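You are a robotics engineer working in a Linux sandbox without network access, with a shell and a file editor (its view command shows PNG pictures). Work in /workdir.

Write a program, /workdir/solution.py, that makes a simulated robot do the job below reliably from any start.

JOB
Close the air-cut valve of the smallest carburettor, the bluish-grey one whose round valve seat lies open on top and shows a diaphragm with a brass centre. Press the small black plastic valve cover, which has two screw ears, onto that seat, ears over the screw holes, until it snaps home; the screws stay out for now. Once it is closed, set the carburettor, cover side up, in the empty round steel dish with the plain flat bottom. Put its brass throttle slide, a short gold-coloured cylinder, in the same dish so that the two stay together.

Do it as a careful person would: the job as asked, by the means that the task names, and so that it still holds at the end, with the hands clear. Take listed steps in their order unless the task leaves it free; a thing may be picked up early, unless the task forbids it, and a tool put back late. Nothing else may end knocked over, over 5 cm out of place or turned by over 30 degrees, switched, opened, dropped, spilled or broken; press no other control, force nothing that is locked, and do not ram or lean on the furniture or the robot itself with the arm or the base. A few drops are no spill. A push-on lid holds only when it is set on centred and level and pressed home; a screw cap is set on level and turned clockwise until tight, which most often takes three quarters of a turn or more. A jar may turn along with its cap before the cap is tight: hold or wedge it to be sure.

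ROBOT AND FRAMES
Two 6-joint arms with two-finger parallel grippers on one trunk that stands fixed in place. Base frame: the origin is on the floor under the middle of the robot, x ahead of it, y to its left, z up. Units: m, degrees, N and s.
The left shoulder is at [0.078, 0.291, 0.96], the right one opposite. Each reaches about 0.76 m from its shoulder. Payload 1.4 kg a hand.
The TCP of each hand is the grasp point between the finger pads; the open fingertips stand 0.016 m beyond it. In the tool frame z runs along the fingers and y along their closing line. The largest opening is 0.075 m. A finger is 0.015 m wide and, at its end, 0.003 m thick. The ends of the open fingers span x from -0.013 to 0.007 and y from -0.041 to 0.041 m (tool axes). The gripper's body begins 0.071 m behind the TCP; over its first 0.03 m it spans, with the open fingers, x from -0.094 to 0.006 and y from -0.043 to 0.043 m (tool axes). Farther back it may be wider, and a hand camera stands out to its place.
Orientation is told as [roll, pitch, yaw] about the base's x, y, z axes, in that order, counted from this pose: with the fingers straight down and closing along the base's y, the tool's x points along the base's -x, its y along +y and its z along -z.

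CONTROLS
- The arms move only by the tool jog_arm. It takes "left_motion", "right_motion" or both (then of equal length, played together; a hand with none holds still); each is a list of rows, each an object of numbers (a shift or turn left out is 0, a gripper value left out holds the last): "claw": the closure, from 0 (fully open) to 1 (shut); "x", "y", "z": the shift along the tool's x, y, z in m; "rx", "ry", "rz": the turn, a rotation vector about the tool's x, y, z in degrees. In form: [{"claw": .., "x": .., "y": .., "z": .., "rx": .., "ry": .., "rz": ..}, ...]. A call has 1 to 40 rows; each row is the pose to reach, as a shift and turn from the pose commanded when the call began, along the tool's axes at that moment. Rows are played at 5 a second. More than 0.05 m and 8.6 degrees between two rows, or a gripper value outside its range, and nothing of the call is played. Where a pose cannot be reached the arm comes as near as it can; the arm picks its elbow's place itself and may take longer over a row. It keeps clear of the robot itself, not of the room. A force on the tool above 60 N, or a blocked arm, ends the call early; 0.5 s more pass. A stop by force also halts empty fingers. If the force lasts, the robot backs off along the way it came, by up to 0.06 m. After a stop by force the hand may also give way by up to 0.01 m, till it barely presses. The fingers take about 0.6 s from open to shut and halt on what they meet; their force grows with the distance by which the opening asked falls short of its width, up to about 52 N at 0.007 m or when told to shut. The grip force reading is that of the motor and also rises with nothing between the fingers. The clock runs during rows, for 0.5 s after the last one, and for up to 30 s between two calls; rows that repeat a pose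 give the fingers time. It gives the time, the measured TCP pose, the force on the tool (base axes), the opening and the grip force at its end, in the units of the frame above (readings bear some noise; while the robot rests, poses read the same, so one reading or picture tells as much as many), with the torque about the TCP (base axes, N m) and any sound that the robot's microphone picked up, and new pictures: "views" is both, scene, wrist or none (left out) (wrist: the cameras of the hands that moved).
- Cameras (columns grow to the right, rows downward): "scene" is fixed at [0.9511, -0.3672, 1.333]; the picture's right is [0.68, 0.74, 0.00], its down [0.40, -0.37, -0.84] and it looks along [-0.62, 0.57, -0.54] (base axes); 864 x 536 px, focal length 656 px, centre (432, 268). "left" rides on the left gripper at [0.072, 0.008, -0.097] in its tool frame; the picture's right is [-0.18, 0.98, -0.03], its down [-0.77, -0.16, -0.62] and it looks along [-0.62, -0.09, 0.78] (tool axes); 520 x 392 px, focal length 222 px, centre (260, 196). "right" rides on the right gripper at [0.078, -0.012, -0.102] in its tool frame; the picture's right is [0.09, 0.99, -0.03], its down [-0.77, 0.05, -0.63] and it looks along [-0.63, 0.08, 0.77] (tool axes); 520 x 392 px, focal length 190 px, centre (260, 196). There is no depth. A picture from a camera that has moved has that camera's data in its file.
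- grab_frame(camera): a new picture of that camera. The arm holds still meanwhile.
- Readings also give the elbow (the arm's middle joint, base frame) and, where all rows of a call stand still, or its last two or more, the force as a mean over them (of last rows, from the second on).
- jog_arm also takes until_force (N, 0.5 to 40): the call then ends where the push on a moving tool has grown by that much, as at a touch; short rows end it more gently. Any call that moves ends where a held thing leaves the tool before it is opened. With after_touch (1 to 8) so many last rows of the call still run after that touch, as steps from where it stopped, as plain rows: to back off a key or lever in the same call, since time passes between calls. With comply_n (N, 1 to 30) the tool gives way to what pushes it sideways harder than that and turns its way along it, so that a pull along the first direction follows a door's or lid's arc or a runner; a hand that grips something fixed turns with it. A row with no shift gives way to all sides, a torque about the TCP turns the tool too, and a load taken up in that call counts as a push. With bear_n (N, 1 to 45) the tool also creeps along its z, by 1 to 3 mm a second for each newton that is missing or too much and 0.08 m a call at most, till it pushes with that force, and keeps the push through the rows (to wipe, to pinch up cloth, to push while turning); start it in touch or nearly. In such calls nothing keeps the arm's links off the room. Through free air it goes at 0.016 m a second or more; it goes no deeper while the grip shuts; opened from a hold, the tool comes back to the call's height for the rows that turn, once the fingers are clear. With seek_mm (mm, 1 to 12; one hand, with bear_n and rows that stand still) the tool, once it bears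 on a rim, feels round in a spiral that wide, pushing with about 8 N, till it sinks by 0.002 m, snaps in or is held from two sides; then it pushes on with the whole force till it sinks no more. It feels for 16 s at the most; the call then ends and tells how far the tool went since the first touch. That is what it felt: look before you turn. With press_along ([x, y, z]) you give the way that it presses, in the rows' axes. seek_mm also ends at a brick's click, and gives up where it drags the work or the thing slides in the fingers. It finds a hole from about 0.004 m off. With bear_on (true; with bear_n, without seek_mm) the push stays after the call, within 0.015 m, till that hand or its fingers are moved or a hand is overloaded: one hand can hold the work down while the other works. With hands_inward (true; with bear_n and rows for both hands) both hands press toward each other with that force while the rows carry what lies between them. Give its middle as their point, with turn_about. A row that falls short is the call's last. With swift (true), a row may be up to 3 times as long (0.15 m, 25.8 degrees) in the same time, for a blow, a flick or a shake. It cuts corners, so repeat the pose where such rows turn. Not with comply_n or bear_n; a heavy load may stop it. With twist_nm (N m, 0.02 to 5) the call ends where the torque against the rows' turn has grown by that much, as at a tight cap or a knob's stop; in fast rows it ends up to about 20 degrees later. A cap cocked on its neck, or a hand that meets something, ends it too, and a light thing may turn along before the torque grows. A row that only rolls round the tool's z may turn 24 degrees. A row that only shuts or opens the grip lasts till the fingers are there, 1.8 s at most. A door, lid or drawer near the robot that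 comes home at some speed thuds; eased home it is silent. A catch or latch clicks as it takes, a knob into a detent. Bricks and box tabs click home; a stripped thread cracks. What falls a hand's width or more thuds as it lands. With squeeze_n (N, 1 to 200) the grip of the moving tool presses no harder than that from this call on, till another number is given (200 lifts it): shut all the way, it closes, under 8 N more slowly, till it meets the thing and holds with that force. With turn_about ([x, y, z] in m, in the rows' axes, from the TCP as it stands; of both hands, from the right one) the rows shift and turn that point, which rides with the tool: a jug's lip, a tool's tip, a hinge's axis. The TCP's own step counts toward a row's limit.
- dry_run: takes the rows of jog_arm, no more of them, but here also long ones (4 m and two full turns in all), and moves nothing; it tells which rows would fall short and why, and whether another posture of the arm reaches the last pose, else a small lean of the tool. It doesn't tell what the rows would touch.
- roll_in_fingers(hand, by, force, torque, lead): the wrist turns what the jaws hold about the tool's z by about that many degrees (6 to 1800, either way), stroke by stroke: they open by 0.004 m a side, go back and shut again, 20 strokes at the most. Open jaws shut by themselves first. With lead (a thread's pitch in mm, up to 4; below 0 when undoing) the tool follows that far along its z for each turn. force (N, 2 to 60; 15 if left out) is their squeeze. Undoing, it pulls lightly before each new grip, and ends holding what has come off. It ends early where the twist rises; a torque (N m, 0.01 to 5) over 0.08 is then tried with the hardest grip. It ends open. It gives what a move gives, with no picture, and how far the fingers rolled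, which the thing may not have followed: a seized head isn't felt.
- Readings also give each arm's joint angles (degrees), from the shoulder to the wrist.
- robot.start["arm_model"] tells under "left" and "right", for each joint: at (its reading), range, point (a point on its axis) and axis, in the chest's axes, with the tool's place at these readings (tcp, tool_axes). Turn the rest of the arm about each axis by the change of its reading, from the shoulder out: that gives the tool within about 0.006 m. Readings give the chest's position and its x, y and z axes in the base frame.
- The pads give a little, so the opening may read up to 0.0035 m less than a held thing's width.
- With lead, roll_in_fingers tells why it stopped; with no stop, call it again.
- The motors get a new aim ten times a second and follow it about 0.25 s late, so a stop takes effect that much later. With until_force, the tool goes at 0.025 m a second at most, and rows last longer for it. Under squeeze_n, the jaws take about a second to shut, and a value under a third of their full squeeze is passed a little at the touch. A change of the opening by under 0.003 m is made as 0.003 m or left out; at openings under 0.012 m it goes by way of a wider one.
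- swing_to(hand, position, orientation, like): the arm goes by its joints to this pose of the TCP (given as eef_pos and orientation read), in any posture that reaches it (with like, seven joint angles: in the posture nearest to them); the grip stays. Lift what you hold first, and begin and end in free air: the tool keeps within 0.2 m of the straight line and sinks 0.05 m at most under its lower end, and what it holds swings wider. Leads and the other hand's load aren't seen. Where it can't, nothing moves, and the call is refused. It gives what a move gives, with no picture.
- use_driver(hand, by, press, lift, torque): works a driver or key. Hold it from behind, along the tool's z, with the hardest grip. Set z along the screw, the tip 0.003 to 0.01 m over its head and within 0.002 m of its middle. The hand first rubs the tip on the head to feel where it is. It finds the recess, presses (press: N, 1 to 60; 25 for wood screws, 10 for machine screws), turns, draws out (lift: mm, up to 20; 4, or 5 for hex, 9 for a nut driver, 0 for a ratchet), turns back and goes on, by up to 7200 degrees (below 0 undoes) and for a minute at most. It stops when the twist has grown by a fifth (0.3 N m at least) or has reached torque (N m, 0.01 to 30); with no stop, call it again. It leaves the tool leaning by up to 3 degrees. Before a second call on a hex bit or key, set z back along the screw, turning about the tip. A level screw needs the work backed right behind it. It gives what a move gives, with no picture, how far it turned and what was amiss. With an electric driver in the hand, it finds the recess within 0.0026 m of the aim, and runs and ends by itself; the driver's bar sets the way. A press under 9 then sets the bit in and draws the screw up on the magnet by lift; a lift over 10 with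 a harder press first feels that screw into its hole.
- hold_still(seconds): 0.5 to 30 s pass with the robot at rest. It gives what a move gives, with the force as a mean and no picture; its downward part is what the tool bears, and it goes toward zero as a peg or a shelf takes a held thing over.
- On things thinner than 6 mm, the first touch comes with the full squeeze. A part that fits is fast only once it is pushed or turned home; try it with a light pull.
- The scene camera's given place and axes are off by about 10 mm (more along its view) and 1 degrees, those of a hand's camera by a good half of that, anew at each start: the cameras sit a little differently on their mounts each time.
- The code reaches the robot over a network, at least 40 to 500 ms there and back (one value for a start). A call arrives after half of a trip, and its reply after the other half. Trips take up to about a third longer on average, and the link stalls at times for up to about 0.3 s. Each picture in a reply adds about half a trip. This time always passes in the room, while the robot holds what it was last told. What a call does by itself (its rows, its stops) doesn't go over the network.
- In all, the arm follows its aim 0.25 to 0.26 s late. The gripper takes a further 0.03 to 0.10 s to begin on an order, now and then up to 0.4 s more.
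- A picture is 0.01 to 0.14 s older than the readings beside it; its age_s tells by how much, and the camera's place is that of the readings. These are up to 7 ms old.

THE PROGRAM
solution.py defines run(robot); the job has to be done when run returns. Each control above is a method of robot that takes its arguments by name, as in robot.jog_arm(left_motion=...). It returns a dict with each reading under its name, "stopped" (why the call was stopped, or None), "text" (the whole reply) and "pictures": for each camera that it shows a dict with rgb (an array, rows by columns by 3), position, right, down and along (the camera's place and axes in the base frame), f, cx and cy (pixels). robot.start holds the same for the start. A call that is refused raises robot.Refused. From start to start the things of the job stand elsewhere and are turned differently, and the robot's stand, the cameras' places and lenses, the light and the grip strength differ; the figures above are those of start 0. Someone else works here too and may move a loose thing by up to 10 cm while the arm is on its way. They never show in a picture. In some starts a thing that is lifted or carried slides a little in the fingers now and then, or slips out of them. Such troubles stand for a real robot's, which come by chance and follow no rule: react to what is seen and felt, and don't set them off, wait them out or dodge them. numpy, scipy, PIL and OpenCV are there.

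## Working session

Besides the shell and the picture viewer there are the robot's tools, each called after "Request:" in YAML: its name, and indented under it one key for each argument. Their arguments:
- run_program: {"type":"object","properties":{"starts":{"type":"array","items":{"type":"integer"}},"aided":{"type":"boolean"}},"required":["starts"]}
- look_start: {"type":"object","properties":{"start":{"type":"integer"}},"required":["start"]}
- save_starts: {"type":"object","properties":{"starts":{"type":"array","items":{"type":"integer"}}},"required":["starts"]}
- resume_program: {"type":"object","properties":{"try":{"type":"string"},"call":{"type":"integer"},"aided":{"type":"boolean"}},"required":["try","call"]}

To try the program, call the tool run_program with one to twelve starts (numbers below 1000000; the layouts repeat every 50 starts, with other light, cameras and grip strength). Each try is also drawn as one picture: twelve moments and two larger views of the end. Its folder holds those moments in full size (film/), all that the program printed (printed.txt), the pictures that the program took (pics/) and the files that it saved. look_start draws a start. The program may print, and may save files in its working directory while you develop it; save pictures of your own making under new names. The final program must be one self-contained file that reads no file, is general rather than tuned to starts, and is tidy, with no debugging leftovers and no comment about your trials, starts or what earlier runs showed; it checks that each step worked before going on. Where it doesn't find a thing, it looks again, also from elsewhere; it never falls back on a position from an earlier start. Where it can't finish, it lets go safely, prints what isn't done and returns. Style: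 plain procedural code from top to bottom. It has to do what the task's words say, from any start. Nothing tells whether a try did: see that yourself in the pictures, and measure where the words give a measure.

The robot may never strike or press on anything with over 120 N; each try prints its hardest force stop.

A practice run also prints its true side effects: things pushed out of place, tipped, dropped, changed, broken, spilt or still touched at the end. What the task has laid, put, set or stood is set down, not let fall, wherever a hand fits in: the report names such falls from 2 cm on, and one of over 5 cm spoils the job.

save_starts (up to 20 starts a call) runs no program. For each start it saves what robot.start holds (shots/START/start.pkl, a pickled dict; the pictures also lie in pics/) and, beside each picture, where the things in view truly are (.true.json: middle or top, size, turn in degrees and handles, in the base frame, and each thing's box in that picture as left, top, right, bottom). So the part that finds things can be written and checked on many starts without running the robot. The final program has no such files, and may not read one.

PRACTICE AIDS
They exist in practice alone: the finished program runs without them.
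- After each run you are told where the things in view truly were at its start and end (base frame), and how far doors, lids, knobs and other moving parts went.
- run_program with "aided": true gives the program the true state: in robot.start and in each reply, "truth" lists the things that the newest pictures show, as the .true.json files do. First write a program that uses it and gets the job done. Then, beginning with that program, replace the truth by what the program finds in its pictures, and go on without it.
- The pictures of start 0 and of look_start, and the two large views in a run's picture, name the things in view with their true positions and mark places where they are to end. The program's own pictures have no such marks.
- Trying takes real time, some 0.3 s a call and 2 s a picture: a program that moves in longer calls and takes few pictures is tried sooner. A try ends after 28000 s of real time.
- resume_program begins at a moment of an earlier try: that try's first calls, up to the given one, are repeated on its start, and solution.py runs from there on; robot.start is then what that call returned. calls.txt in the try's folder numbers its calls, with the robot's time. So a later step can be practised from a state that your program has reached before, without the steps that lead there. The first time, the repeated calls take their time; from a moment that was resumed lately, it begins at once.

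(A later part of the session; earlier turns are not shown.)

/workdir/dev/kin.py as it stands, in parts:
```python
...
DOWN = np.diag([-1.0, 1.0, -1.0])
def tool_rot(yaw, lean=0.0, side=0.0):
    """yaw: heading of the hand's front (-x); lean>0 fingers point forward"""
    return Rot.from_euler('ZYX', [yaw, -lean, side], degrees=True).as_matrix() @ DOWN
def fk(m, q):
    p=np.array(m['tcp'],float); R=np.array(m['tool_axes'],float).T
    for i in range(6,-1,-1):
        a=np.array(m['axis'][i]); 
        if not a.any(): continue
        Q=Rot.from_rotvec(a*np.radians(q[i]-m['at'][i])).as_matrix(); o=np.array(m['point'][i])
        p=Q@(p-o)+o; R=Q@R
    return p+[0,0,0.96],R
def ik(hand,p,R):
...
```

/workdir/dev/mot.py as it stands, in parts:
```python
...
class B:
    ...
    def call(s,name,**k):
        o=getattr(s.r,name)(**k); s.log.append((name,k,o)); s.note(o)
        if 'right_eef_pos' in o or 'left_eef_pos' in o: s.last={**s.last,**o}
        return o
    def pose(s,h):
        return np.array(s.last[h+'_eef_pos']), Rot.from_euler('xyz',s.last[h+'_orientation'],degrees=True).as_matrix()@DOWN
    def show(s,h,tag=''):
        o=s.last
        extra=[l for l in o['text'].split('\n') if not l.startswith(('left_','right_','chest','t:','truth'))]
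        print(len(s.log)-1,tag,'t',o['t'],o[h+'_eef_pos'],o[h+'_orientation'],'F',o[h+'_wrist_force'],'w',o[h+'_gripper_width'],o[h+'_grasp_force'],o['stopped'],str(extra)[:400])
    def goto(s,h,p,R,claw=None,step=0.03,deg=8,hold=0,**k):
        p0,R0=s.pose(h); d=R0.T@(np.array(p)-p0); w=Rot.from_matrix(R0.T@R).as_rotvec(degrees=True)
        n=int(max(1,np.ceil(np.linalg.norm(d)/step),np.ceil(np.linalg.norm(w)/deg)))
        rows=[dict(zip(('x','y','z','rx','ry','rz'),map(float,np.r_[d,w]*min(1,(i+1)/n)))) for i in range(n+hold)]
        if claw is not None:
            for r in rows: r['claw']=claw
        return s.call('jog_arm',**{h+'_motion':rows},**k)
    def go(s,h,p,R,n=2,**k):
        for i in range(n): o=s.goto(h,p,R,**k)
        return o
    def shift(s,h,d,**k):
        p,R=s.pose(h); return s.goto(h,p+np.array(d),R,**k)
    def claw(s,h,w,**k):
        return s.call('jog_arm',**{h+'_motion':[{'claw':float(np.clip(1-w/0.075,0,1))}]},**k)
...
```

View /workdir/tmp/c.png

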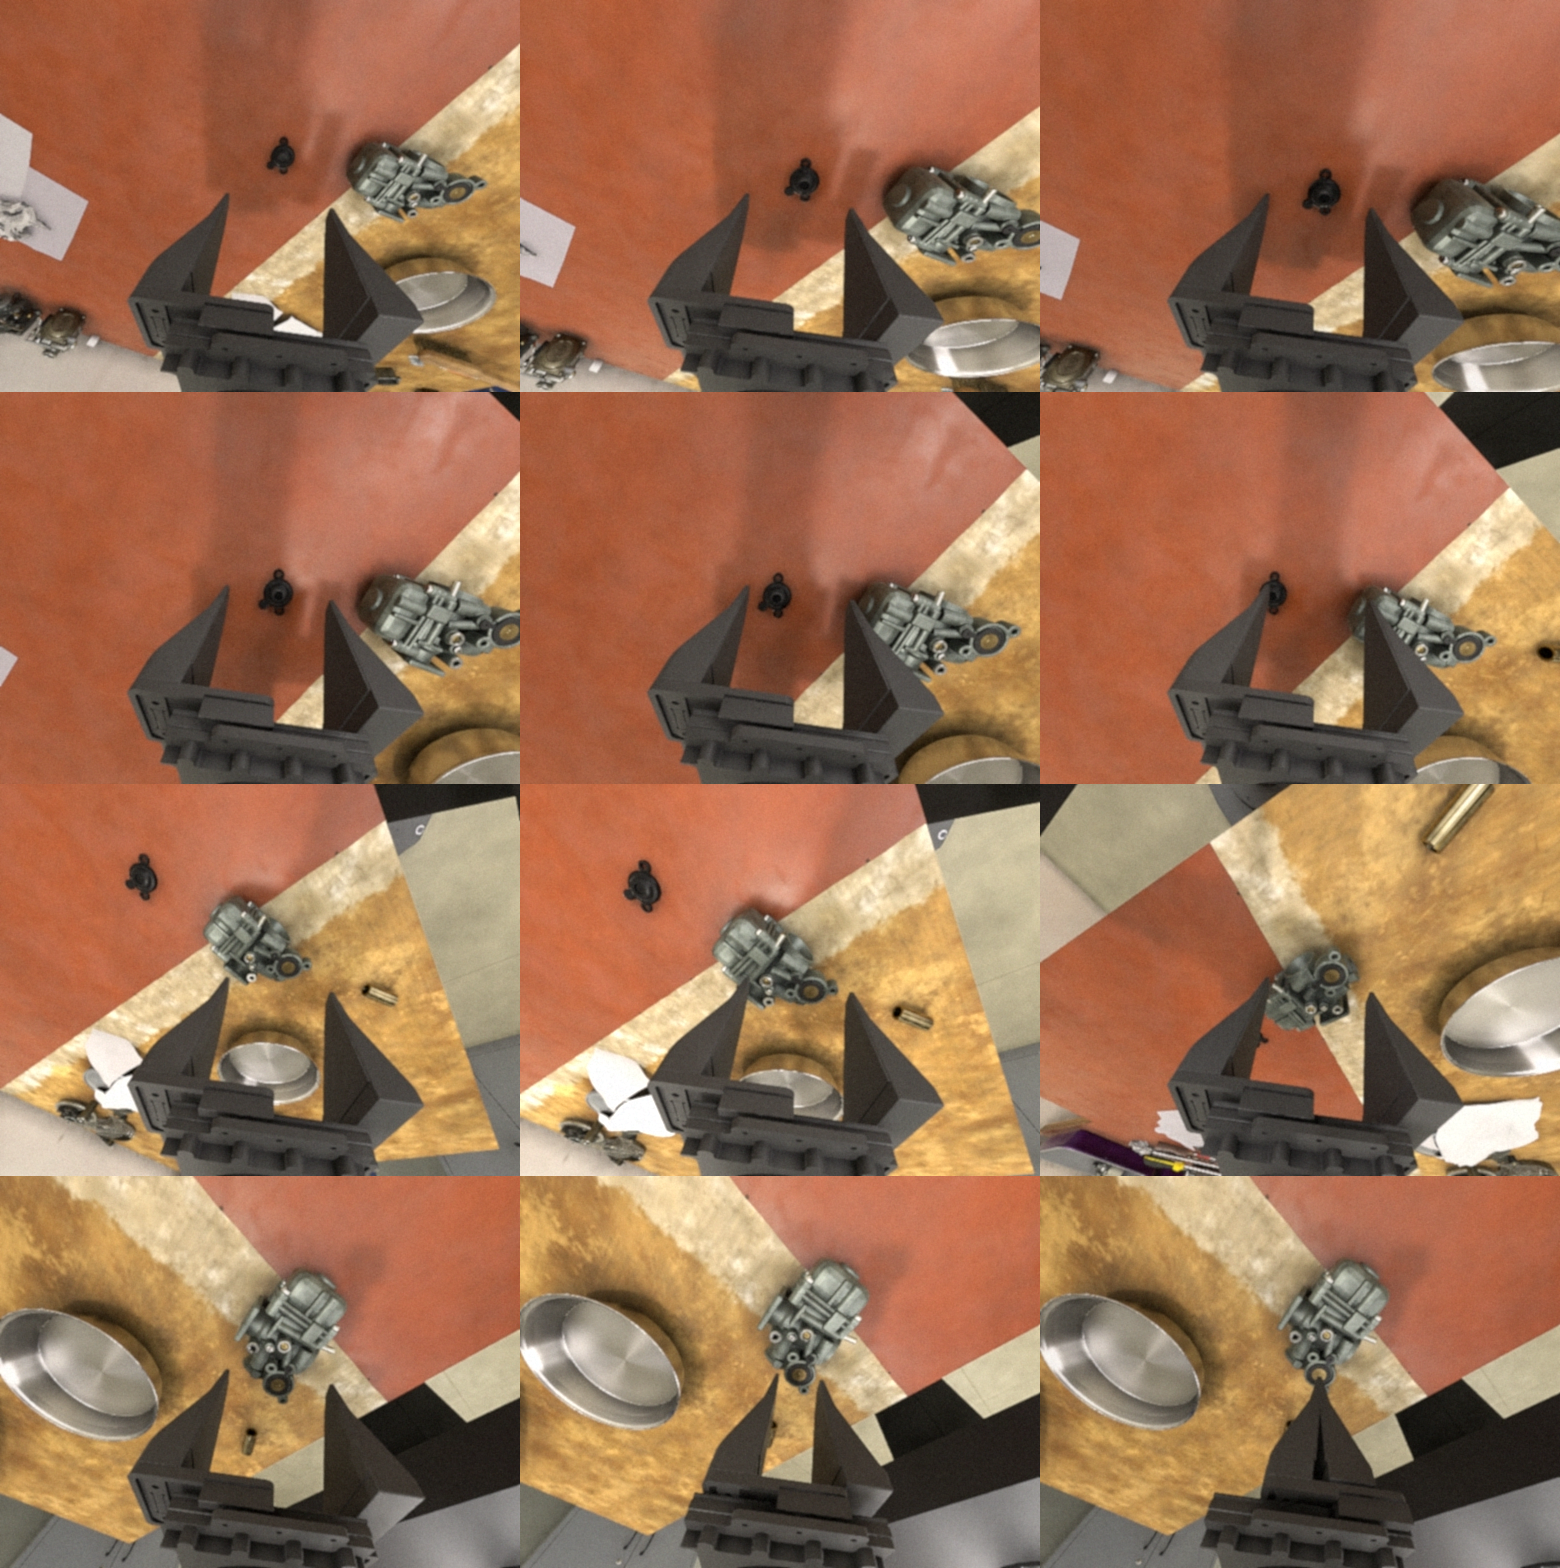

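```bash
cd /workdir && cat > tmp/avg.py <<'E'
import pickle,json,numpy as np,cv2,sys
def rect(p,c,yaw,half,res):
    g=np.arange(-half,half+1e-9,res); X,Y=np.meshgrid(g,-g); a=np.radians(yaw)
    P=np.stack([c[0]+X*np.cos(a)-Y*np.sin(a),c[1]+X*np.sin(a)+Y*np.cos(a),X*0+c[2]],-1)-p['position']
    d=P@p['along']; u=p['cx']+p['f']*(P@p['right'])/d; v=p['cy']+p['f']*(P@p['down'])/d
    return cv2.remap(p['rgb'][...,::-1].astype('f4'),u.astype('f4'),v.astype('f4'),cv2.INTER_CUBIC,borderMode=cv2.BORDER_REPLICATE)
def items(name,anchor):
    out=[]
    for i in range(40):
        p=pickle.load(open(f'shots/{i}/start.pkl','rb'))['pictures']['scene']
        th={t['name']:t for t in json.load(open(f'shots/{i}/pics/000_scene.true.json'))['things']}
        if anchor not in th or 'box' not in th[anchor]: continue
        b=th[anchor]['box']; c=np.array(th[anchor]['centre'])
        if b[3]>530: continue
        ray=p['along']+p['right']*((b[0]+b[2])/2-p['cx'])/p['f']+p['down']*((b[1]+b[3])/2-p['cy'])/p['f']; ray/=np.linalg.norm(ray)
        p['position']=c-ray*np.linalg.norm(c-p['position'])
        out.append([p,c,th[name]['yaw'],i,-ray[2],np.array(th[name]['centre'])])
    return out
res=0.00015
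outs=[]
for name,anchor,half in (('small carburettor','valve diaphragm',0.02),('black valve cover','black valve cover',0.026)):
    it=items(name,anchor); it=[x for x in it if x[4]>0.75 and x[3]!=26]
    for r in range(4):
        ims=[rect(p,c,y,half,res).mean(2) for p,c,y,*_ in it]; ims=[(m-m.mean())/m.std() for m in ims]; ref=np.mean(ims,0)
        for x,m in zip(it,ims):
            s=cv2.matchTemplate(m,ref[20:-20,20:-20],cv2.TM_CCOEFF_NORMED); v,u=np.unravel_index(s.argmax(),s.shape)
            dx,dy=(u-20)*res,-(v-20)*res; a=np.radians(x[2])
            x[0]['position']=x[0]['position']-np.array([dx*np.cos(a)-dy*np.sin(a),dx*np.sin(a)+dy*np.cos(a),0])
    pickle.dump(it,open('tmp/it_%s.pkl'%name.split()[-1],'wb'))
    print(len(it),np.mean([np.array([[np.cos(np.radians(x[2])),np.sin(np.radians(x[2])),0],[-np.sin(np.radians(x[2])),np.cos(np.radians(x[2])),0],[0,0,1]])@(x[1]-x[5]) for x in it],0))
    o=np.mean([rect(p,c,y,0.03,0.0001) for p,c,y,*_ in it],0); o=np.clip(o*1.6,0,255).astype('u1')
    for k in range(0,601,50):
        for j in range(0,601,50): cv2.circle(o,(k,j),1,(0,255,0),-1)
    outs.append(o)
cv2.imwrite('tmp/c.png',np.hstack(outs))
E
python3 tmp/avg.py
```

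```text
17 [ 0.01596482 -0.03187948  0.02105882]
13 [0. 0. 0.]
```

View /workdir/tmp/c.png

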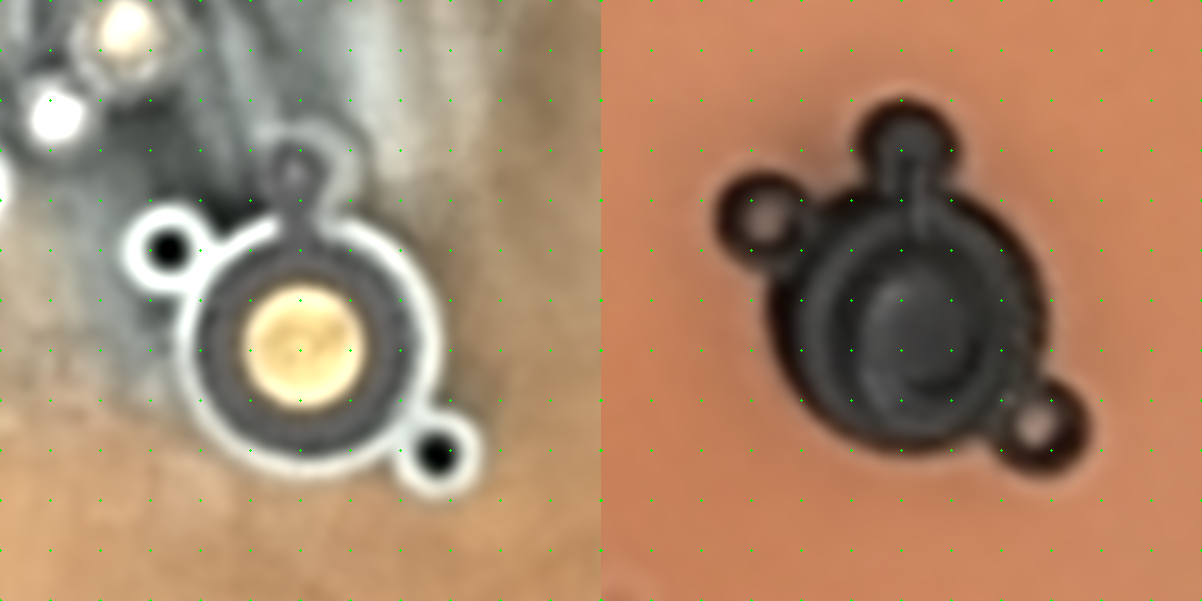

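```bash
cd /workdir && cat >> dev/mot.py <<'E'
def rz(a): return Rot.from_euler('z',a,degrees=True).as_matrix()
def wrap(a): return (a+180)%360-180
def tcover(b):
    t=b.truth['black valve cover']; return np.array(t['centre'])+rz(t['yaw'])@[0,-0.0035,0],t['yaw']
def tseat(b):
    t=b.truth['small carburettor']; return np.array(t['centre'])+rz(t['yaw'])@[0.0163,-0.037,0.021],t['yaw']
def rel(b,tag=''):
    c,cy=tcover(b); s,sy=tseat(b); t=b.truth
    print('   REL',tag,np.round((c-s)*1000,1),'dyaw',wrap(cy-sy),'tilt',t['black valve cover']['tilt'],t['black valve cover']['foot_top_z'],'carb',t['small carburettor']['centre'],sy,t['small carburettor']['tilt'])
E
sed -i "s/'chest','t:','truth'/'chest','t:','truth','right joints','left joints'/" dev/mot.py
cat > dev/e2.py <<'E'
def exp(b):
    h='right'
    c,cy=tcover(b); s,sy=tseat(b)
    b.goto('left',[0.3,0.4,1.0],tool_rot(20))
    R=tool_rot(cy+116)
    b.go(h,c+[0,0,0.04],R,claw=0.45,n=3,views='wrist'); b.show(h)
    b.shift(h,[0,0,-0.04],step=0.003,until_force=5,views='both'); b.show(h,'touch')
    b.shift(h,[0,0,0.002]); b.show(h,'up')
    b.claw(h,0,views='both'); b.show(h,'closed'); rel(b)
    b.shift(h,[0,0,0.075],views='both'); b.show(h,'lift'); rel(b)
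    R=tool_rot(sy+116)
    b.go(h,s+[0,0,0.04],R,views='both'); b.show(h); rel(b)
    for i in range(4):
        c,cy=tcover(b); p,R=b.pose(h)
        b.goto(h,p+(s+[0,0,0.012]-c)*0.8,rz(wrap(sy-cy))@R,views='wrist'); b.show(h); rel(b)
    b.shift(h,[0,0,-0.02],step=0.002,until_force=4,views='both'); b.show(h,'touch'); rel(b)
    for f in (5,10,15,22,30,40):
        b.call('jog_arm',right_motion=[{'z':0}]*8,bear_n=f,views='both'); b.show(h,f'bear {f}'); rel(b)
    b.claw(h,0.04,views='wrist'); b.show(h); rel(b)
    b.shift(h,[0,0,0.04],views='both'); b.show(h); rel(b)
E
cat dev/kin.py dev/mot.py dev/e2.py > solution.py
```

```text
(no output)
```

Request:
run_program:
  starts: [11]
  aided: true

```text
start 11: the program ran to its end; ended at 44 s after 23 calls; force stops 0; side effects: valve cover tipped; work carb is still touched; diaphragm is still touched; picture: runs/005_start11/film.png
truly, at the start (base frame, m): small carburettor middle [0.374, -0.031, 0.803], turned -171.0 degrees; steel parts dish middle [0.484, 0.142, 0.8], turned -99.0 degrees; brass throttle slide middle [0.3, 0.119, 0.788], turned 119.0 degrees; valve diaphragm middle [0.353, -0.002, 0.824]; black valve cover middle [0.424, -0.14, 0.783], turned -110.0 degrees; wire brush middle [0.586, 0.419, 0.799], turned -83.0 degrees
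truly, at the end (base frame, m): small carburettor middle [0.441, 0.006, 0.817], turned -173.0 degrees; steel parts dish middle [0.489, 0.145, 0.8], turned -95.0 degrees; brass throttle slide middle [0.3, 0.119, 0.788], turned 119.0 degrees; black valve cover middle [0.402, 0.049, 0.783], turned 59.0 degrees; valve diaphragm middle [0.416, 0.047, 0.796]; paper offcut middle [0.709, -0.021, 0.798], its own corners [[0.674, 0.029, 0.791], [0.696, -0.069, 0.779], [0.723, -0.058, 0.795], [0.742, 0.02, 0.823]], 100% lying open; wire brush middle [0.586, 0.419, 0.799], turned -83.0 degrees; clutch pulley middle [0.769, 0.024, 0.8], turned -94.0 degrees; white wrapping paper middle [0.774, 0.107, 0.798], its own corners [[0.711, 0.179, 0.779], [0.681, 0.054, 0.787], [0.817, 0.022, 0.818], [0.855, 0.178, 0.783]], 100% lying open; small cleaning brush middle [0.643, 0.443, 0.787], turned -79.0 degrees
0 tilt 3 [0.835, 0.845] carb [0.374, -0.031, 0.803] -171.0 0
13  t 22.1 [0.353, 0.0004, 0.8495] [0.6, -0.2, -55.9] F [2.4, 2.7, 0.4] w 0.0244 50.7 None []
   REL  [-0.7  0.5 11. ] dyaw 0.0 tilt 2 [0.83, 0.841] carb [0.374, -0.031, 0.803] -171.0 0
14  t 23.2 [0.3537, -0.0006, 0.8494] [0.6, -0.2, -56.0] F [-0.3, 0.7, -0.2] w 0.0244 51.1 None []
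   REL  [-0.7  0.5 11. ] dyaw 0.0 tilt 2 [0.83, 0.84] carb [0.374, -0.031, 0.803] -171.0 0
15 touch t 24.7 [0.3538, 0.0001, 0.8484] [0.8, -0.2, -55.9] F [-0.6, 0.6, -1.3] w 0.0244 51.0 stopped in row 3 (right hand): the force on the tool changed by as much as was asked; the commanded pose now lies on the row's line, as far along as the tool got ["stopped in row 3 (right hand): the force on the tool changed by as much as was asked; the commanded pose now lies on the row's line, as far along as the tool got"]
   REL  [-0.7  0.5 10. ] dyaw 0.0 tilt 3 [0.829, 0.84] carb [0.374, -0.031, 0.803] -171.0 0
16 bear 5 t 27.4 [0.3536, 0.0018, 0.843] [1.4, 0.1, -55.9] F [0.3, 0.5, 5.1] w 0.0244 51.0 None []
   REL  [0.3 2.5 6. ] dyaw 0.0 tilt 3 [0.824, 0.835] carb [0.373, -0.031, 0.803] -171.0 2
17 bear 10 t 30.0 [0.3535, 0.0021, 0.8425] [1.4, 0.3, -55.8] F [2.4, 0.9, 10.2] w 0.0244 51.4 None []
   REL  [0.3 2.5 6. ] dyaw 0.0 tilt 3 [0.824, 0.835] carb [0.373, -0.031, 0.803] -171.0 2
18 bear 15 t 32.6 [0.3533, 0.0027, 0.8417] [1.7, 0.6, -55.7] F [0.1, -0.5, 14.3] w 0.0244 51.0 None []
   REL  [0.3 2.5 6. ] dyaw 0.0 tilt 3 [0.824, 0.835] carb [0.373, -0.031, 0.803] -171.0 2
19 bear 22 t 35.3 [0.3537, 0.0042, 0.841] [2.1, 1.8, -55.7] F [0.5, -2.6, 20.6] w 0.0244 50.8 None []
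   REL  [0.3 2.5 6. ] dyaw 0.0 tilt 4 [0.824, 0.836] carb [0.374, -0.029, 0.803] -171.0 2
20 bear 30 t 38.0 [0.3718, 0.031, 0.8406] [9.0, 5.6, -55.3] F [-4.3, -4.9, 24.7] w 0.0244 50.8 None []
   REL  [-1.7  2.5  6. ] dyaw 0.0 tilt 11 [0.821, 0.84] carb [0.395, 0.0, 0.804] -171.0 6
21 bear 40 t 40.6 [0.4068, 0.0674, 0.8092] [19.4, 6.3, -54.0] F [-2.2, 1.3, 19.6] w 0.0244 50.9 None []
   REL  [-23.2  14.4 -37. ] dyaw 4.0 tilt 22 [0.788, 0.814] carb [0.451, 0.028, 0.817] -177.0 55
22  t 42.1 [0.4089, 0.0648, 0.8035] [19.4, 4.5, -54.1] F [-1.7, 1.6, 17.8] w 0.04 3.1 None []
   REL  [-23.3   0.5 -46. ] dyaw -52.0 tilt 111 [0.77, 0.815] carb [0.455, 0.028, 0.817] -179.0 51
23  t 43.4 [0.3948, 0.0433, 0.8044] [11.7, 1.4, -55.2] F [-3.9, -2.1, 7.7] w 0.0397 1.0 None []
   REL  [-15.3   6.5 -55. ] dyaw -128.0 tilt 180 [0.779, 0.788] carb [0.441, 0.006, 0.817] -173.0 53
```

```bash
cd /workdir && cut -c1-200 runs/005_start11/printed.txt | head -16; cat > tmp/v.py <<'E'
import pickle,sys,cv2,numpy as np
# usage: run cam half scale cols idx...
log=pickle.load(open(f'runs/{sys.argv[1]}/log.pkl','rb')); out=[]
half=int(sys.argv[3]); S=int(sys.argv[4]); cols=int(sys.argv[5]); hand=sys.argv[2].split(',')[0]
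for cam in sys.argv[2].split(','):
  last=None
  for i,(n,k,o) in enumerate(log):
    if hand+'_eef_pos' in o: last=o[hand+'_eef_pos']
    if str(i) not in sys.argv[6:] or cam not in o['pictures']: continue
    p=o['pictures'][cam]; P=np.array(last)-[0,0,0.016]-p['position']; d=P@p['along']; c=(p['cx']+p['f']*(P@p['right'])/d,p['cy']+p['f']*(P@p['down'])/d)
    z=S/2/half; im=cv2.warpAffine(p['rgb'][...,::-1].copy(),np.array([[z,0,S/2-z*c[0]],[0,z,S/2-z*c[1]]]),(S,S),flags=cv2.INTER_CUBIC)
    cv2.putText(im,str(i),(2,14),0,0.5,(255,255,255),1); out.append(im)
while len(out)%cols: out.append(out[0]*0)
cv2.imwrite('tmp/c.png',np.vstack([np.hstack(out[r:r+cols]) for r in range(0,len(out),cols)]))
E
python3 tmp/v.py 005_start11 right,scene 60 320 4 8 14 16 19
```

```text
4  t 7.3 [0.4211, -0.1385, 0.8227] [0.1, 0.1, 6.1] F [-4.2, -0.8, 1.0] w 0.0409 0.0 None []
5 touch t 10.6 [0.4241, -0.1397, 0.7956] [0.1, -0.3, 6.0] F [0.3, 0.9, -0.4] w 0.0409 0.0 stopped in row 12 (right hand): the force on the tool changed by as much as was asked; the commanded pose now 
6 up t 11.9 [0.4241, -0.1401, 0.7958] [0.1, -0.3, 6.0] F [2.5, 1.2, 0.0] w 0.0409 0.1 None []
7 closed t 13.1 [0.4239, -0.1401, 0.7958] [0.1, -0.2, 6.0] F [1.9, 2.1, -0.3] w 0.0244 50.4 None []
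   REL  [  68.6 -142.9  -40. ] dyaw 62.0 tilt 1 [0.779, 0.788] carb [0.374, -0.031, 0.803] -171.0 0
8 lift t 14.7 [0.4206, -0.1413, 0.8667] [-0.1, 0.7, 6.1] F [1.1, 0.5, -3.6] w 0.0244 50.8 None []
   REL  [  65.6 -144.9   30. ] dyaw 62.0 tilt 1 [0.849, 0.859] carb [0.374, -0.031, 0.803] -171.0 0
10  t 18.6 [0.3525, 0.0013, 0.8633] [-0.1, -0.1, -54.9] F [5.2, 3.6, -0.1] w 0.0244 51.1 None []
   REL  [-1.7  0.5 25. ] dyaw 1.0 tilt 2 [0.844, 0.854] carb [0.374, -0.031, 0.803] -171.0 0
11  t 19.8 [0.3544, 0.0018, 0.8569] [0.5, -0.2, -55.9] F [1.7, 1.5, 0.3] w 0.0244 50.6 None []
   REL  [ 0.3  1.5 19. ] dyaw 0.0 tilt 2 [0.838, 0.848] carb [0.374, -0.031, 0.803] -171.0 0
12  t 20.9 [0.3549, 0.0019, 0.8538] [0.8, -0.2, -55.9] F [1.4, 0.7, 1.3] w 0.0244 50.9 None []
   REL  [ 1.3  1.5 16. ] dyaw 0.0 tilt 3 [0.835, 0.845] carb [0.374, -0.031, 0.803] -171.0 0
13  t 22.1 [0.353, 0.0004, 0.8495] [0.6, -0.2, -55.9] F [2.4, 2.7, 0.4] w 0.0244 50.7 None []
   REL  [-0.7  0.5 11. ] dyaw 0.0 tilt 2 [0.83, 0.841] carb [0.374, -0.031, 0.803] -171.0 0
14  t 23.2 [0.3537, -0.0006, 0.8494] [0.6, -0.2, -56.0] F [-0.3, 0.7, -0.2] w 0.0244 51.1 None []
```

View /workdir/tmp/c.png

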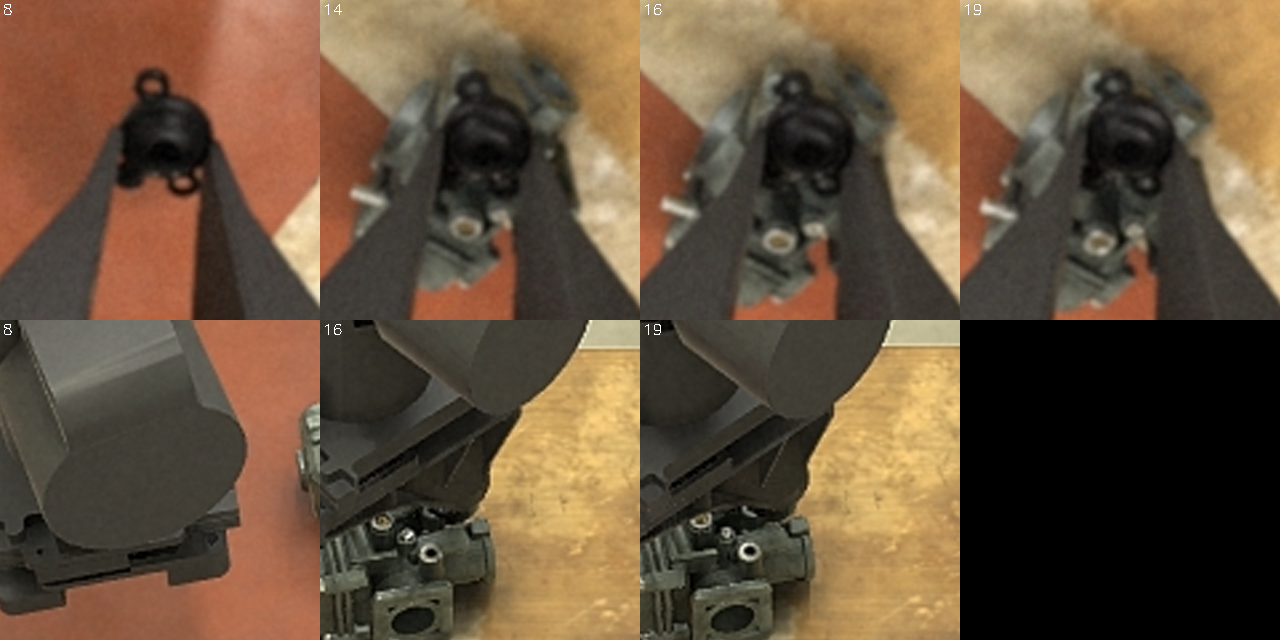

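```bash
cd /workdir && cat > dev/e3.py <<'E'
def exp(b):
    h='right'; m=b.r.start['arm_model'][h]
    b.goto('left',[0.3,0.4,1.0],tool_rot(20))
    rec=[]
    for P,ori in (([0.38,-0.1,0.92],[0,0,10]),([0.62,-0.3,0.92],[0,-35,0])):
        o=b.call('swing_to',hand=h,position=P,orientation=ori); b.show(h)
        pc=np.array(P); Rc=Rot.from_euler('xyz',ori,degrees=True).as_matrix()@DOWN
        q0=ik(h,pc,Rc)[0]
        if not rec: print(b.r.dry_run(right_motion=[{'z':0.01},{'x':-1.0}]))
        seq=list(np.arange(0,3.01,0.2))+list(np.arange(2.8,-3.01,-0.2))+list(np.arange(-2.8,0.01,0.2))+[4,4,0,0,-4,-4,0,0]
        for d in seq:
            q=q0+d*np.array([1,1,0,-1,-1.5,1.5,1.5]); p,R=fk(m,q)
            row=dict(zip(('x','y','z','rx','ry','rz'),map(float,np.r_[Rc.T@(p-pc),Rot.from_matrix(Rc.T@R).as_rotvec(degrees=True)])))
            o=b.call('jog_arm',right_motion=[row]*(3 if abs(d)<4 else 4)) if np.linalg.norm([row['rx'],row['ry'],row['rz']])<8 else b.call('jog_arm',right_motion=[{k:v*f for k,v in row.items()} for f in (0.25,0.5,0.75,1,1,1)])
            pc,Rc=p,R
            rec.append((q,{k:v for k,v in o.items() if k!='pictures'}))
        print(o['text'])
    pickle.dump((m,rec),open('rec.pkl','wb'))
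E
cat dev/kin.py dev/mot.py dev/e3.py > solution.py
```

```text
(no output)
```

Request:
run_program:
  starts: [11,0,7]
  aided: true

```text
start 11: the program ran to its end; ended at 201 s after 142 calls; force stops 0; side effects: none; picture: runs/006_start11/film.png
truly, at the start (base frame, m): small carburettor middle [0.374, -0.031, 0.803], turned -171.0 degrees; steel parts dish middle [0.484, 0.142, 0.8], turned -99.0 degrees; brass throttle slide middle [0.3, 0.119, 0.788], turned 119.0 degrees; valve diaphragm middle [0.353, -0.002, 0.824]; black valve cover middle [0.424, -0.14, 0.783], turned -110.0 degrees; wire brush middle [0.586, 0.419, 0.799], turned -83.0 degrees
truly, at the end (base frame, m): small carburettor middle [0.374, -0.031, 0.803], turned -171.0 degrees; steel parts dish middle [0.484, 0.142, 0.8], turned -99.0 degrees; brass throttle slide middle [0.3, 0.119, 0.788], turned 119.0 degrees; flat paper towel middle [0.694, -0.434, 0.78], its own corners [[0.624, -0.333, 0.779], [0.584, -0.515, 0.779], [0.758, -0.516, 0.788], [0.807, -0.368, 0.779]], 100% lying open; crumpled tissue middle [0.729, -0.438, 0.788]; long paper towel middle [0.643, -0.482, 0.781], its own corners [[0.554, -0.401, 0.779], [0.535, -0.499, 0.779], [0.735, -0.521, 0.781], [0.67, -0.421, 0.782]], 100% lying open; creased paper towel middle [0.646, -0.546, 0.781], its own corners [[0.589, -0.487, 0.78], [0.607, -0.6, 0.78], [0.724, -0.601, 0.779], [0.718, -0.52, 0.78]], 100% lying open; black valve cover middle [0.424, -0.14, 0.783], turned -110.0 degrees; carburettor top plate middle [0.722, -0.554, 0.785], turned -111.0 degrees; throttle spring middle [0.813, -0.504, 0.784], turned -156.0 degrees; emery strip middle [0.794, -0.529, 0.78], its own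 corners [[0.773, -0.528, 0.782], [0.766, -0.551, 0.781], [0.825, -0.525, 0.779], [0.821, -0.508, 0.779]], 100% lying open; paper offcut middle [0.709, -0.021, 0.798], its own corners [[0.674, 0.029, 0.791], [0.696, -0.069, 0.779], [0.723, -0.058, 0.795], [0.742, 0.02, 0.823]], 100% lying open; rusty nut middle [0.762, -0.561, 0.783], turned -74.0 degrees; loose screw middle [0.75, -0.572, 0.782], turned -13.0 degrees; wire brush middle [0.586, 0.419, 0.799], turned -83.0 degrees; wooden pick middle [0.839, -0.527, 0.785], turned -154.0 degrees
], 'handles': [[0.577, 0.494, 0.812]]}, {'name': 'paper offcut', 'centre': [0.709, -0.021, 0.798], 'corners': [[0.742, 0.02, 0.823], [0.674, 0.029, 0.791], [0.696, -0.069, 0.779], [0.723, -0.058, 0.795]], 'top_z': 0.823, 'own_corners': [[0.674, 0.029, 0.791], [0.696, -0.069, 0.779], [0.723, -0.058, 0.795], [0.742, 0.02, 0.823]], 'lies_open': 1.0}, {'name': 'small cleaning brush', 'centre': [0.643, 0.443, 0.787], 'size': [0.19, 0.015, 0.017], 'yaw': -79.0, 'tilt': 0, 'foot_top_z': [0.779, 0.796], 'handles': [[0.636, 0.48, 0.783]]}, {'name': 'clutch pulley', 'centre': [0.769, 0.024, 0.8], 'size': [0.1, 0.1, 0.042], 'yaw': -94.0, 'tilt': 0, 'foot_top_z': [0.779, 0.821]}], 'pictures': {}}
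t: 102.9
left_eef_pos: [0.2969, 0.3981, 0.9997]
left_orientation: [0.3, 0.1, 19.8]
left_wrist_force: [-2.2, -1.7, -0.9]
left_mean force: [-1.61, -1.43, -1.05]
left_wrist_torque: [-0.03, 0.02, 0.03]
left_gripper_width: 0.0751
left_grasp_force: 0.0
left_joint angles: [-21.9, 6.3, 0.0, 93.4, 80.3, 90.3, -2.2]
left_elbow: [0.106, 0.3181, 1.2219]
right_eef_pos: [0.3769, -0.103, 0.9226]
right_orientation: [0.3, 0.2, 10.0]
right_wrist_force: [-3.9, -2.7, -1.3]
right_mean force: [-3.67, -2.96, -0.9]
right_wrist_torque: [-0.01, 0.06, 0.03]
right_gripper_width: 0.0751
right_grasp_force: 0.0
right_joint angles: [29.5, 32.8, 0.0, 75.3, 72.0, 89.7, 19.4]
right_elbow: [0.202, -0.2197, 1.1821]
right joints allow a turn about the tool's z of: [100.0, -140.0]
chest position: [0.0001, 0.0001, 0.9601]
chest axes: [[1.0, 0.0, 0.0], [0.0, 1.0, 0.0], [0.0, 0.0, 1.0]]
72  t 104.2 [0.6193, -0.3064, 0.925] [0.1, -35.4, -0.8] F [-2.1, -1.9, -0.7] w 0.0751 0.0 None []
t: 201.2
left_eef_pos: [0.2969, 0.3981, 0.9997]
left_orientation: [0.3, 0.1, 19.8]
left_wrist_force: [-1.2, -1.7, -1.3]
left_mean force: [-2.14, -1.41, -0.89]
left_wrist_torque: [0.04, 0.05, 0.04]
left_gripper_width: 0.0751
left_grasp_force: 0.0
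left_joint angles: [-21.9, 6.3, 0.0, 93.4, 80.3, 90.3, -2.2]
left_elbow: [0.106, 0.3181, 1.2219]
right_eef_pos: [0.618, -0.2993, 0.9265]
right_orientation: [0.1, -35.7, 0.1]
right_wrist_force: [-1.1, 0.0, 0.7]
right_mean force: [-1.82, -0.21, 0.7]
right_wrist_torque: [0.01, 0.04, 0.04]
right_gripper_width: 0.0751
right_grasp_force: 0.0
right_joint angles: [0.1, 43.4, 0.0, 61.4, 39.5, 89.9, 0.0]
right_elbow: [0.2612, -0.3, 1.1519]
right joints allow a turn about the tool's z of: [120.0, -120.0]
chest position: [0.0001, 0.0001, 0.9601]
chest axes: [[1.0, 0.0, 0.0], [0.0, 1.0, 0.0], [0.0, 0.0, 1.0]]

start 0: the program ran to its end; ended at 184 s after 142 calls; force stops 0; side effects: none; picture: runs/006_start0/film.png
truly, at the start (base frame, m): small carburettor middle [0.659, 0.021, 0.806], turned 163.0 degrees; steel parts dish middle [0.616, 0.284, 0.803], turned 144.0 degrees; brass throttle slide middle [0.542, 0.017, 0.791], turned 140.0 degrees; valve diaphragm middle [0.654, 0.056, 0.827]
truly, at the end (base frame, m): small carburettor middle [0.659, 0.021, 0.806], turned 163.0 degrees; steel parts dish middle [0.616, 0.284, 0.803], turned 144.0 degrees; brass throttle slide middle [0.542, 0.017, 0.791], turned 140.0 degrees; black valve cover middle [0.644, -0.132, 0.787], turned -109.0 degrees; long paper towel middle [0.86, -0.469, 0.784], its own corners [[0.771, -0.387, 0.783], [0.751, -0.485, 0.783], [0.951, -0.508, 0.785], [0.887, -0.408, 0.785]], 100% lying open; flat paper towel middle [0.911, -0.421, 0.783], its own corners [[0.842, -0.319, 0.783], [0.8, -0.501, 0.783], [0.975, -0.503, 0.791], [1.024, -0.356, 0.783]], 100% lying open; creased paper towel middle [0.862, -0.532, 0.784], its own corners [[0.806, -0.473, 0.783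], [0.823, -0.586, 0.783], [0.94, -0.588, 0.783], [0.935, -0.507, 0.783]], 100% lying open; valve diaphragm middle [0.654, 0.056, 0.827]; crumpled tissue middle [0.946, -0.425, 0.791]; carburettor top plate middle [0.938, -0.541, 0.788], turned -111.0 degrees
ilt': 0, 'foot_top_z': [0.782, 0.829]}, {'name': 'steel parts dish', 'centre': [0.616, 0.284, 0.803], 'size': [0.15, 0.146, 0.042], 'yaw': 144.0, 'tilt': 0, 'foot_top_z': [0.782, 0.824]}, {'name': 'brass throttle slide', 'centre': [0.542, 0.017, 0.791], 'size': [0.037, 0.017, 0.017], 'yaw': 140.0, 'tilt': 0, 'foot_top_z': [0.782, 0.799]}, {'name': 'black valve cover', 'centre': [0.644, -0.132, 0.787], 'size': [0.037, 0.037, 0.009], 'yaw': -109.0, 'tilt': 0, 'foot_top_z': [0.782, 0.791]}, {'name': 'valve diaphragm', 'centre': [0.654, 0.056, 0.827], 'corners': [[0.662, 0.053, 0.827], [0.66, 0.067, 0.827], [0.646, 0.064, 0.827], [0.649, 0.039, 0.827]], 'top_z': 0.827}], 'pictures': {}}
t: 94.0
left_eef_pos: [0.2962, 0.3992, 1.0017]
left_orientation: [0.4, 0.1, 20.2]
left_wrist_force: [-3.0, -1.3, -1.5]
left_mean force: [-2.91, -1.29, -1.72]
left_wrist_torque: [0.07, 0.02, 0.05]
left_gripper_width: 0.075
left_grasp_force: 0.0
left_joint angles: [-22.2, 6.2, 0.0, 93.1, 80.7, 90.4, -2.0]
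left_elbow: [0.1052, 0.318, 1.2219]
right_eef_pos: [0.3766, -0.1021, 0.9222]
right_orientation: [0.5, 0.4, 10.1]
right_wrist_force: [-4.8, -2.3, -1.1]
right_mean force: [-4.82, -3.06, -0.77]
right_wrist_torque: [0.04, 0.02, 0.03]
right_gripper_width: 0.075
right_grasp_force: 0.0
right_joint angles: [29.5, 33.0, 0.0, 75.1, 72.1, 89.4, 19.4]
right_elbow: [0.2031, -0.2189, 1.181]
right joints allow a turn about the tool's z of: [100.0, -140.0]
chest position: [0.0001, -0.0001, 0.9601]
chest axes: [[1.0, 0.0, 0.0], [0.0, 1.0, 0.0], [0.0, 0.0, 1.0]]
72  t 95.2 [0.619, -0.3074, 0.9237] [-0.2, -35.5, -1.1] F [-12.7, -0.6, -2.4] w 0.075 0.0 None []
t: 183.6
left_eef_pos: [0.2962, 0.3992, 1.0017]
left_orientation: [0.4, 0.0, 20.2]
left_wrist_force: [-3.5, -1.5, -0.8]
left_mean force: [-2.64, -1.71, -1.63]
left_wrist_torque: [0.02, 0.01, 0.04]
left_gripper_width: 0.075
left_grasp_force: 0.0
left_joint angles: [-22.2, 6.2, 0.0, 93.1, 80.7, 90.4, -2.0]
left_elbow: [0.1052, 0.318, 1.2219]
right_eef_pos: [0.6173, -0.299, 0.9275]
right_orientation: [0.2, -35.5, 0.2]
right_wrist_force: [-1.8, -0.2, 0.7]
right_mean force: [-2.45, -0.25, 0.43]
right_wrist_torque: [0.02, 0.04, 0.03]
right_gripper_width: 0.075
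right_grasp_force: 0.1
right_joint angles: [0.0, 43.4, 0.0, 61.0, 40.1, 89.7, -0.2]
right_elbow: [0.262, -0.2999, 1.1519]
right joints allow a turn about the tool's z of: [120.0, -120.0]
chest position: [0.0001, -0.0001, 0.9601]
chest axes: [[1.0, 0.0, 0.0], [0.0, 1.0, 0.0], [0.0, 0.0, 1.0]]

start 7: the program ran to its end; ended at 185 s after 142 calls; force stops 0; side effects: none; picture: runs/006_start7/film.png
truly, at the start (base frame, m): small carburettor middle [0.615, 0.028, 0.807], turned -170.0 degrees; steel parts dish middle [0.733, 0.239, 0.805], turned -118.0 degrees; brass throttle slide middle [0.496, 0.185, 0.792], turned -11.0 degrees; valve diaphragm middle [0.594, 0.057, 0.828]
truly, at the end (base frame, m): small carburettor middle [0.615, 0.028, 0.807], turned -170.0 degrees; steel parts dish middle [0.733, 0.239, 0.805], turned -118.0 degrees; brass throttle slide middle [0.496, 0.185, 0.792], turned -11.0 degrees; black valve cover middle [0.714, -0.084, 0.788], turned -96.0 degrees; valve diaphragm middle [0.594, 0.057, 0.828]; long paper towel middle [0.976, -0.381, 0.785], its own corners [[0.873, -0.317, 0.784], [0.872, -0.417, 0.784], [1.073, -0.403, 0.786], [0.992, -0.316, 0.786]], 100% lying open; flat paper towel middle [1.018, -0.325, 0.784], its own corners [[0.93, -0.238, 0.784], [0.923, -0.424, 0.784], [1.095, -0.394, 0.793], [1.117, -0.24, 0.784]], 100% lying open; creased paper towel middle [0.99, -0.443, 0.785], its own corners [[0.924, -0.396, 0.784], [0.961, -0.503, 0.785], [1.077, -0.484, 0.784], [1.056, -0.405, 0.785]], 100% lying open
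, 'tilt': 0, 'foot_top_z': [0.784, 0.831]}, {'name': 'steel parts dish', 'centre': [0.733, 0.239, 0.805], 'size': [0.15, 0.146, 0.042], 'yaw': -118.0, 'tilt': 0, 'foot_top_z': [0.784, 0.826]}, {'name': 'brass throttle slide', 'centre': [0.496, 0.185, 0.792], 'size': [0.037, 0.017, 0.017], 'yaw': -11.0, 'tilt': 0, 'foot_top_z': [0.784, 0.8]}, {'name': 'valve diaphragm', 'centre': [0.594, 0.057, 0.828], 'corners': [[0.601, 0.065, 0.828], [0.587, 0.066, 0.828], [0.585, 0.053, 0.828], [0.599, 0.04, 0.828]], 'top_z': 0.829}, {'name': 'black valve cover', 'centre': [0.714, -0.084, 0.788], 'size': [0.037, 0.037, 0.009], 'yaw': -96.0, 'tilt': 0, 'foot_top_z': [0.784, 0.792]}], 'pictures': {}}
t: 94.7
left_eef_pos: [0.2964, 0.3985, 1.0007]
left_orientation: [0.1, 0.4, 20.2]
left_wrist_force: [-4.1, -1.8, -1.7]
left_mean force: [-3.22, -1.84, -1.99]
left_wrist_torque: [0.03, 0.04, 0.05]
left_gripper_width: 0.075
left_grasp_force: 0.1
left_joint angles: [-22.2, 6.5, 0.0, 93.1, 80.8, 90.1, -2.0]
left_elbow: [0.1061, 0.3189, 1.2221]
right_eef_pos: [0.3771, -0.1027, 0.9225]
right_orientation: [0.2, 0.1, 10.2]
right_wrist_force: [-4.9, -2.4, -2.0]
right_mean force: [-4.32, -2.78, -1.06]
right_wrist_torque: [0.07, 0.04, 0.05]
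right_gripper_width: 0.075
right_grasp_force: 0.0
right_joint angles: [29.5, 32.8, 0.0, 75.2, 71.9, 89.8, 19.4]
right_elbow: [0.2022, -0.22, 1.182]
right joints allow a turn about the tool's z of: [100.0, -140.0]
chest position: [-0.0001, -0.0001, 0.96]
chest axes: [[1.0, 0.0, 0.0], [0.0, 1.0, 0.0], [0.0, 0.0, 1.0]]
72  t 96.0 [0.6187, -0.3059, 0.9244] [-0.1, -35.4, -0.9] F [-9.3, -0.5, -1.0] w 0.075 0.0 None []
t: 185.3
left_eef_pos: [0.2964, 0.3986, 1.0007]
left_orientation: [0.1, 0.4, 20.2]
left_wrist_force: [-2.6, -1.3, -1.8]
left_mean force: [-2.71, -1.63, -2.16]
left_wrist_torque: [0.0, 0.03, 0.06]
left_gripper_width: 0.075
left_grasp_force: 0.0
left_joint angles: [-22.2, 6.5, 0.0, 93.1, 80.8, 90.1, -2.0]
left_elbow: [0.1061, 0.3189, 1.2221]
right_eef_pos: [0.6176, -0.2987, 0.9257]
right_orientation: [0.0, -35.2, 0.2]
right_wrist_force: [-4.0, 0.0, -0.3]
right_mean force: [-4.31, -0.26, -0.22]
right_wrist_torque: [0.02, 0.07, 0.04]
right_gripper_width: 0.075
right_grasp_force: 0.0
right_joint angles: [0.1, 43.8, 0.0, 60.7, 40.3, 90.0, -0.1]
right_elbow: [0.263, -0.2999, 1.151]
right joints allow a turn about the tool's z of: [120.0, -120.0]
chest position: [-0.0001, -0.0001, 0.96]
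chest axes: [[1.0, 0.0, 0.0], [0.0, 1.0, 0.0], [0.0, 0.0, 1.0]]
```

```bash
cd /workdir && python3 -c "import matplotlib" ; ls $(python3 -c "import numpy,os;print(os.path.dirname(os.path.dirname(numpy.__file__)))") | tr '\n' ' '; sed -n 2p runs/006_start11/printed.txt | cut -c1-700; cat > dev/plot.py <<'E'
import numpy as np,cv2
COL=[(0,0,220),(0,150,0),(220,0,0),(0,150,200),(200,0,200),(150,150,0),(0,0,0),(120,120,120)]
def panel(series,title='',W=300,H=220,line=True):
    im=np.full((H,W,3),255,'u1'); X=np.concatenate([s[0] for s in series]);Y=np.concatenate([s[1] for s in series])
    x0,x1,y0,y1=X.min(),X.max()+1e-9,Y.min(),Y.max()+1e-9
    f=lambda x,y:(int(10+(x-x0)/(x1-x0)*(W-20)),int(H-10-(y-y0)/(y1-y0)*(H-40)))
    if y0<0<y1: cv2.line(im,f(x0,0),f(x1,0),(200,200,200))
    if x0<0<x1: cv2.line(im,f(0,y0),f(0,y1),(200,200,200))
    for k,(x,y) in enumerate(series):
        P=[f(a,b) for a,b in zip(x,y)]
        for p in P: cv2.circle(im,p,2,COL[k%8],-1)
        if line: cv2.polylines(im,[np.array(P)],False,COL[k%8])
    cv2.putText(im,f'{title} x[{x0:.3g},{x1:.3g}] y[{y0:.3g},{y1:.3g}]',(2,14),0,0.38,(0,0,0),1)
    cv2.rectangle(im,(0,0),(W-1,H-1),(0,0,0)); return im
def grid(out,cols,fn='/workdir/tmp/c.png'):
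    out=list(out)
    while len(out)%cols: out.append(out[0]*0)
    cv2.imwrite(fn,np.vstack([np.hstack(out[r:r+cols]) for r in range(0,len(out),cols)]))
E
cat >> dev/kin.py <<'E'
def jac(m,q):
    p,R=fk(m,q); J=np.zeros((6,7))
    for i in (0,1,3,4,5,6):
        d=np.array(q,float); d[i]+=0.01; p2,R2=fk(m,d)
        J[:,i]=np.r_[p2-p,Rot.from_matrix(R2@np.linalg.inv(R)).as_rotvec()]/np.radians(0.01)
    return J
E
cat > tmp/t.py <<'E'
import sys; sys.path.insert(0,'dev')
from kin import *; from plot import *
import pickle
D=[]
for s in (11,0,7):
    m,rec=pickle.load(open(f'runs/006_start{s}/rec.pkl','rb'))
    qc=np.array([r[0] for r in rec])
    qm=np.array([ik('right',np.array(o['right_eef_pos']),Rot.from_euler('xyz',o['right_orientation'],degrees=True).as_matrix()@DOWN)[0] for _,o in rec])
    qr=np.array([o['right_joint angles'] for _,o in rec]); print((qm-qr).std(0).round(3),(qm-qr).mean(0).round(3))
    tau=np.array([-jac(m,q).T@np.r_[o.get('right_mean force',o['right_wrist_force']),o['right_wrist_torque']] for q,(_,o) in zip(qm,rec)])
    D.append((qc,qr,tau))
out=[]
n=len(D[0][0])//2
for sl in (slice(0,n),slice(n,2*n)):
  for j in (0,1,3,4,5,6): out.append(panel([(np.arange(n),(qc-qm)[sl,j]) for qc,qm,t in D],f'lag{j}'))
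for j in (0,1,3,4,5,6):
    out.append(panel([((qc-qm)[:,j],t[:,j]) for qc,qm,t in D],f'tau{j}',line=False))
    print(j,[np.polyfit(np.radians(qc-qm)[:,j],t[:,j],1).round(2) for qc,qm,t in D])
grid(out,6)
E
python3 tmp/t.py
```

```text
OpenGL PIL __pycache__ absl absl_py-2.2.2.dist-info etils etils-1.12.0.dist-info fsspec fsspec-2024.12.0.dist-info glfw glfw-2.10.0.dist-info importlib_resources importlib_resources-6.4.4.dist-info mujoco mujoco-3.10.0.dist-info mujoco.libs numpy numpy-2.3.5.dist-info numpy.libs pillow-12.3.0.dist-info pillow.libs pyopengl-3.1.10.dist-info scipy scipy-1.16.1.dist-info scipy.libs typing_extensions-4.15.0.dist-info typing_extensions.py zipp zipp-3.21.0.dist-info {'stopped': None, 'text': 'right hand would fall short: row 2 (row 2: joint 4 at its end (1 is at the shoulder); short by 0.922 m and 0.0 degrees; no clear posture reaches the last pose from here)', 'right hand would fall short': 'row 2 (row 2: joint 4 at its end (1 is at the shoulder); short by 0.922 m and 0.0 degrees; no clear posture reaches the last pose from here)', 'truth': [{'name': 'small carburettor', 'centre': [0.374, -0.031, 0.803], 'size': [0.069, 0.099, 0.047], 'yaw': -171.0, 'tilt': 0, 'foot_top_z': [0.779, 0.826]}, {'name': 'steel parts dish', 'centre': [0.484, 0.142, 0.8], 'size': [0.15, 0.146, 0.042], 'yaw': -99.0, 'tilt': 0, 'foot_top_z': [0.779, 0.821]}, {'name': 'brass th
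[0.033 0.053 0.    0.081 0.065 0.051 0.042] [-0.001  0.003  0.    -0.001 -0.006 -0.004  0.002]
[0.035 0.055 0.    0.087 0.067 0.046 0.044] [0.001 0.002 0.    0.003 0.001 0.006 0.003]
[0.037 0.053 0.    0.09  0.067 0.045 0.042] [-0.003 -0.002  0.    -0.004  0.002 -0.004  0.005]
0 [array([4.359e+01, 1.000e-02]), array([ 4.314e+01, -1.000e-02]), array([41.35,  0.  ])]
1 [array([-27.69,  -0.15]), array([-28.17,  -0.25]), array([-27.54,  -0.19])]
3 [array([33.43,  0.1 ]), array([1.4076e+02, 8.0000e-02]), array([ 9.483e+01, -7.000e-02])]
4 [array([ 1.3785e+02, -1.0000e-01]), array([ 1.7234e+02, -1.4000e-01]), array([158.55,   0.2 ])]
5 [array([-11.27,  -0.  ]), array([-5.78, -0.01]), array([-7.22, -0.  ])]
6 [array([13.74, -0.  ]), array([1.329e+01, 1.000e-02]), array([14.38, -0.  ])]Traceback (most recent call last):
  File "<string>", line 1, in <module>
    import matplotlib
ModuleNotFoundError: No module named 'matplotlib'
```

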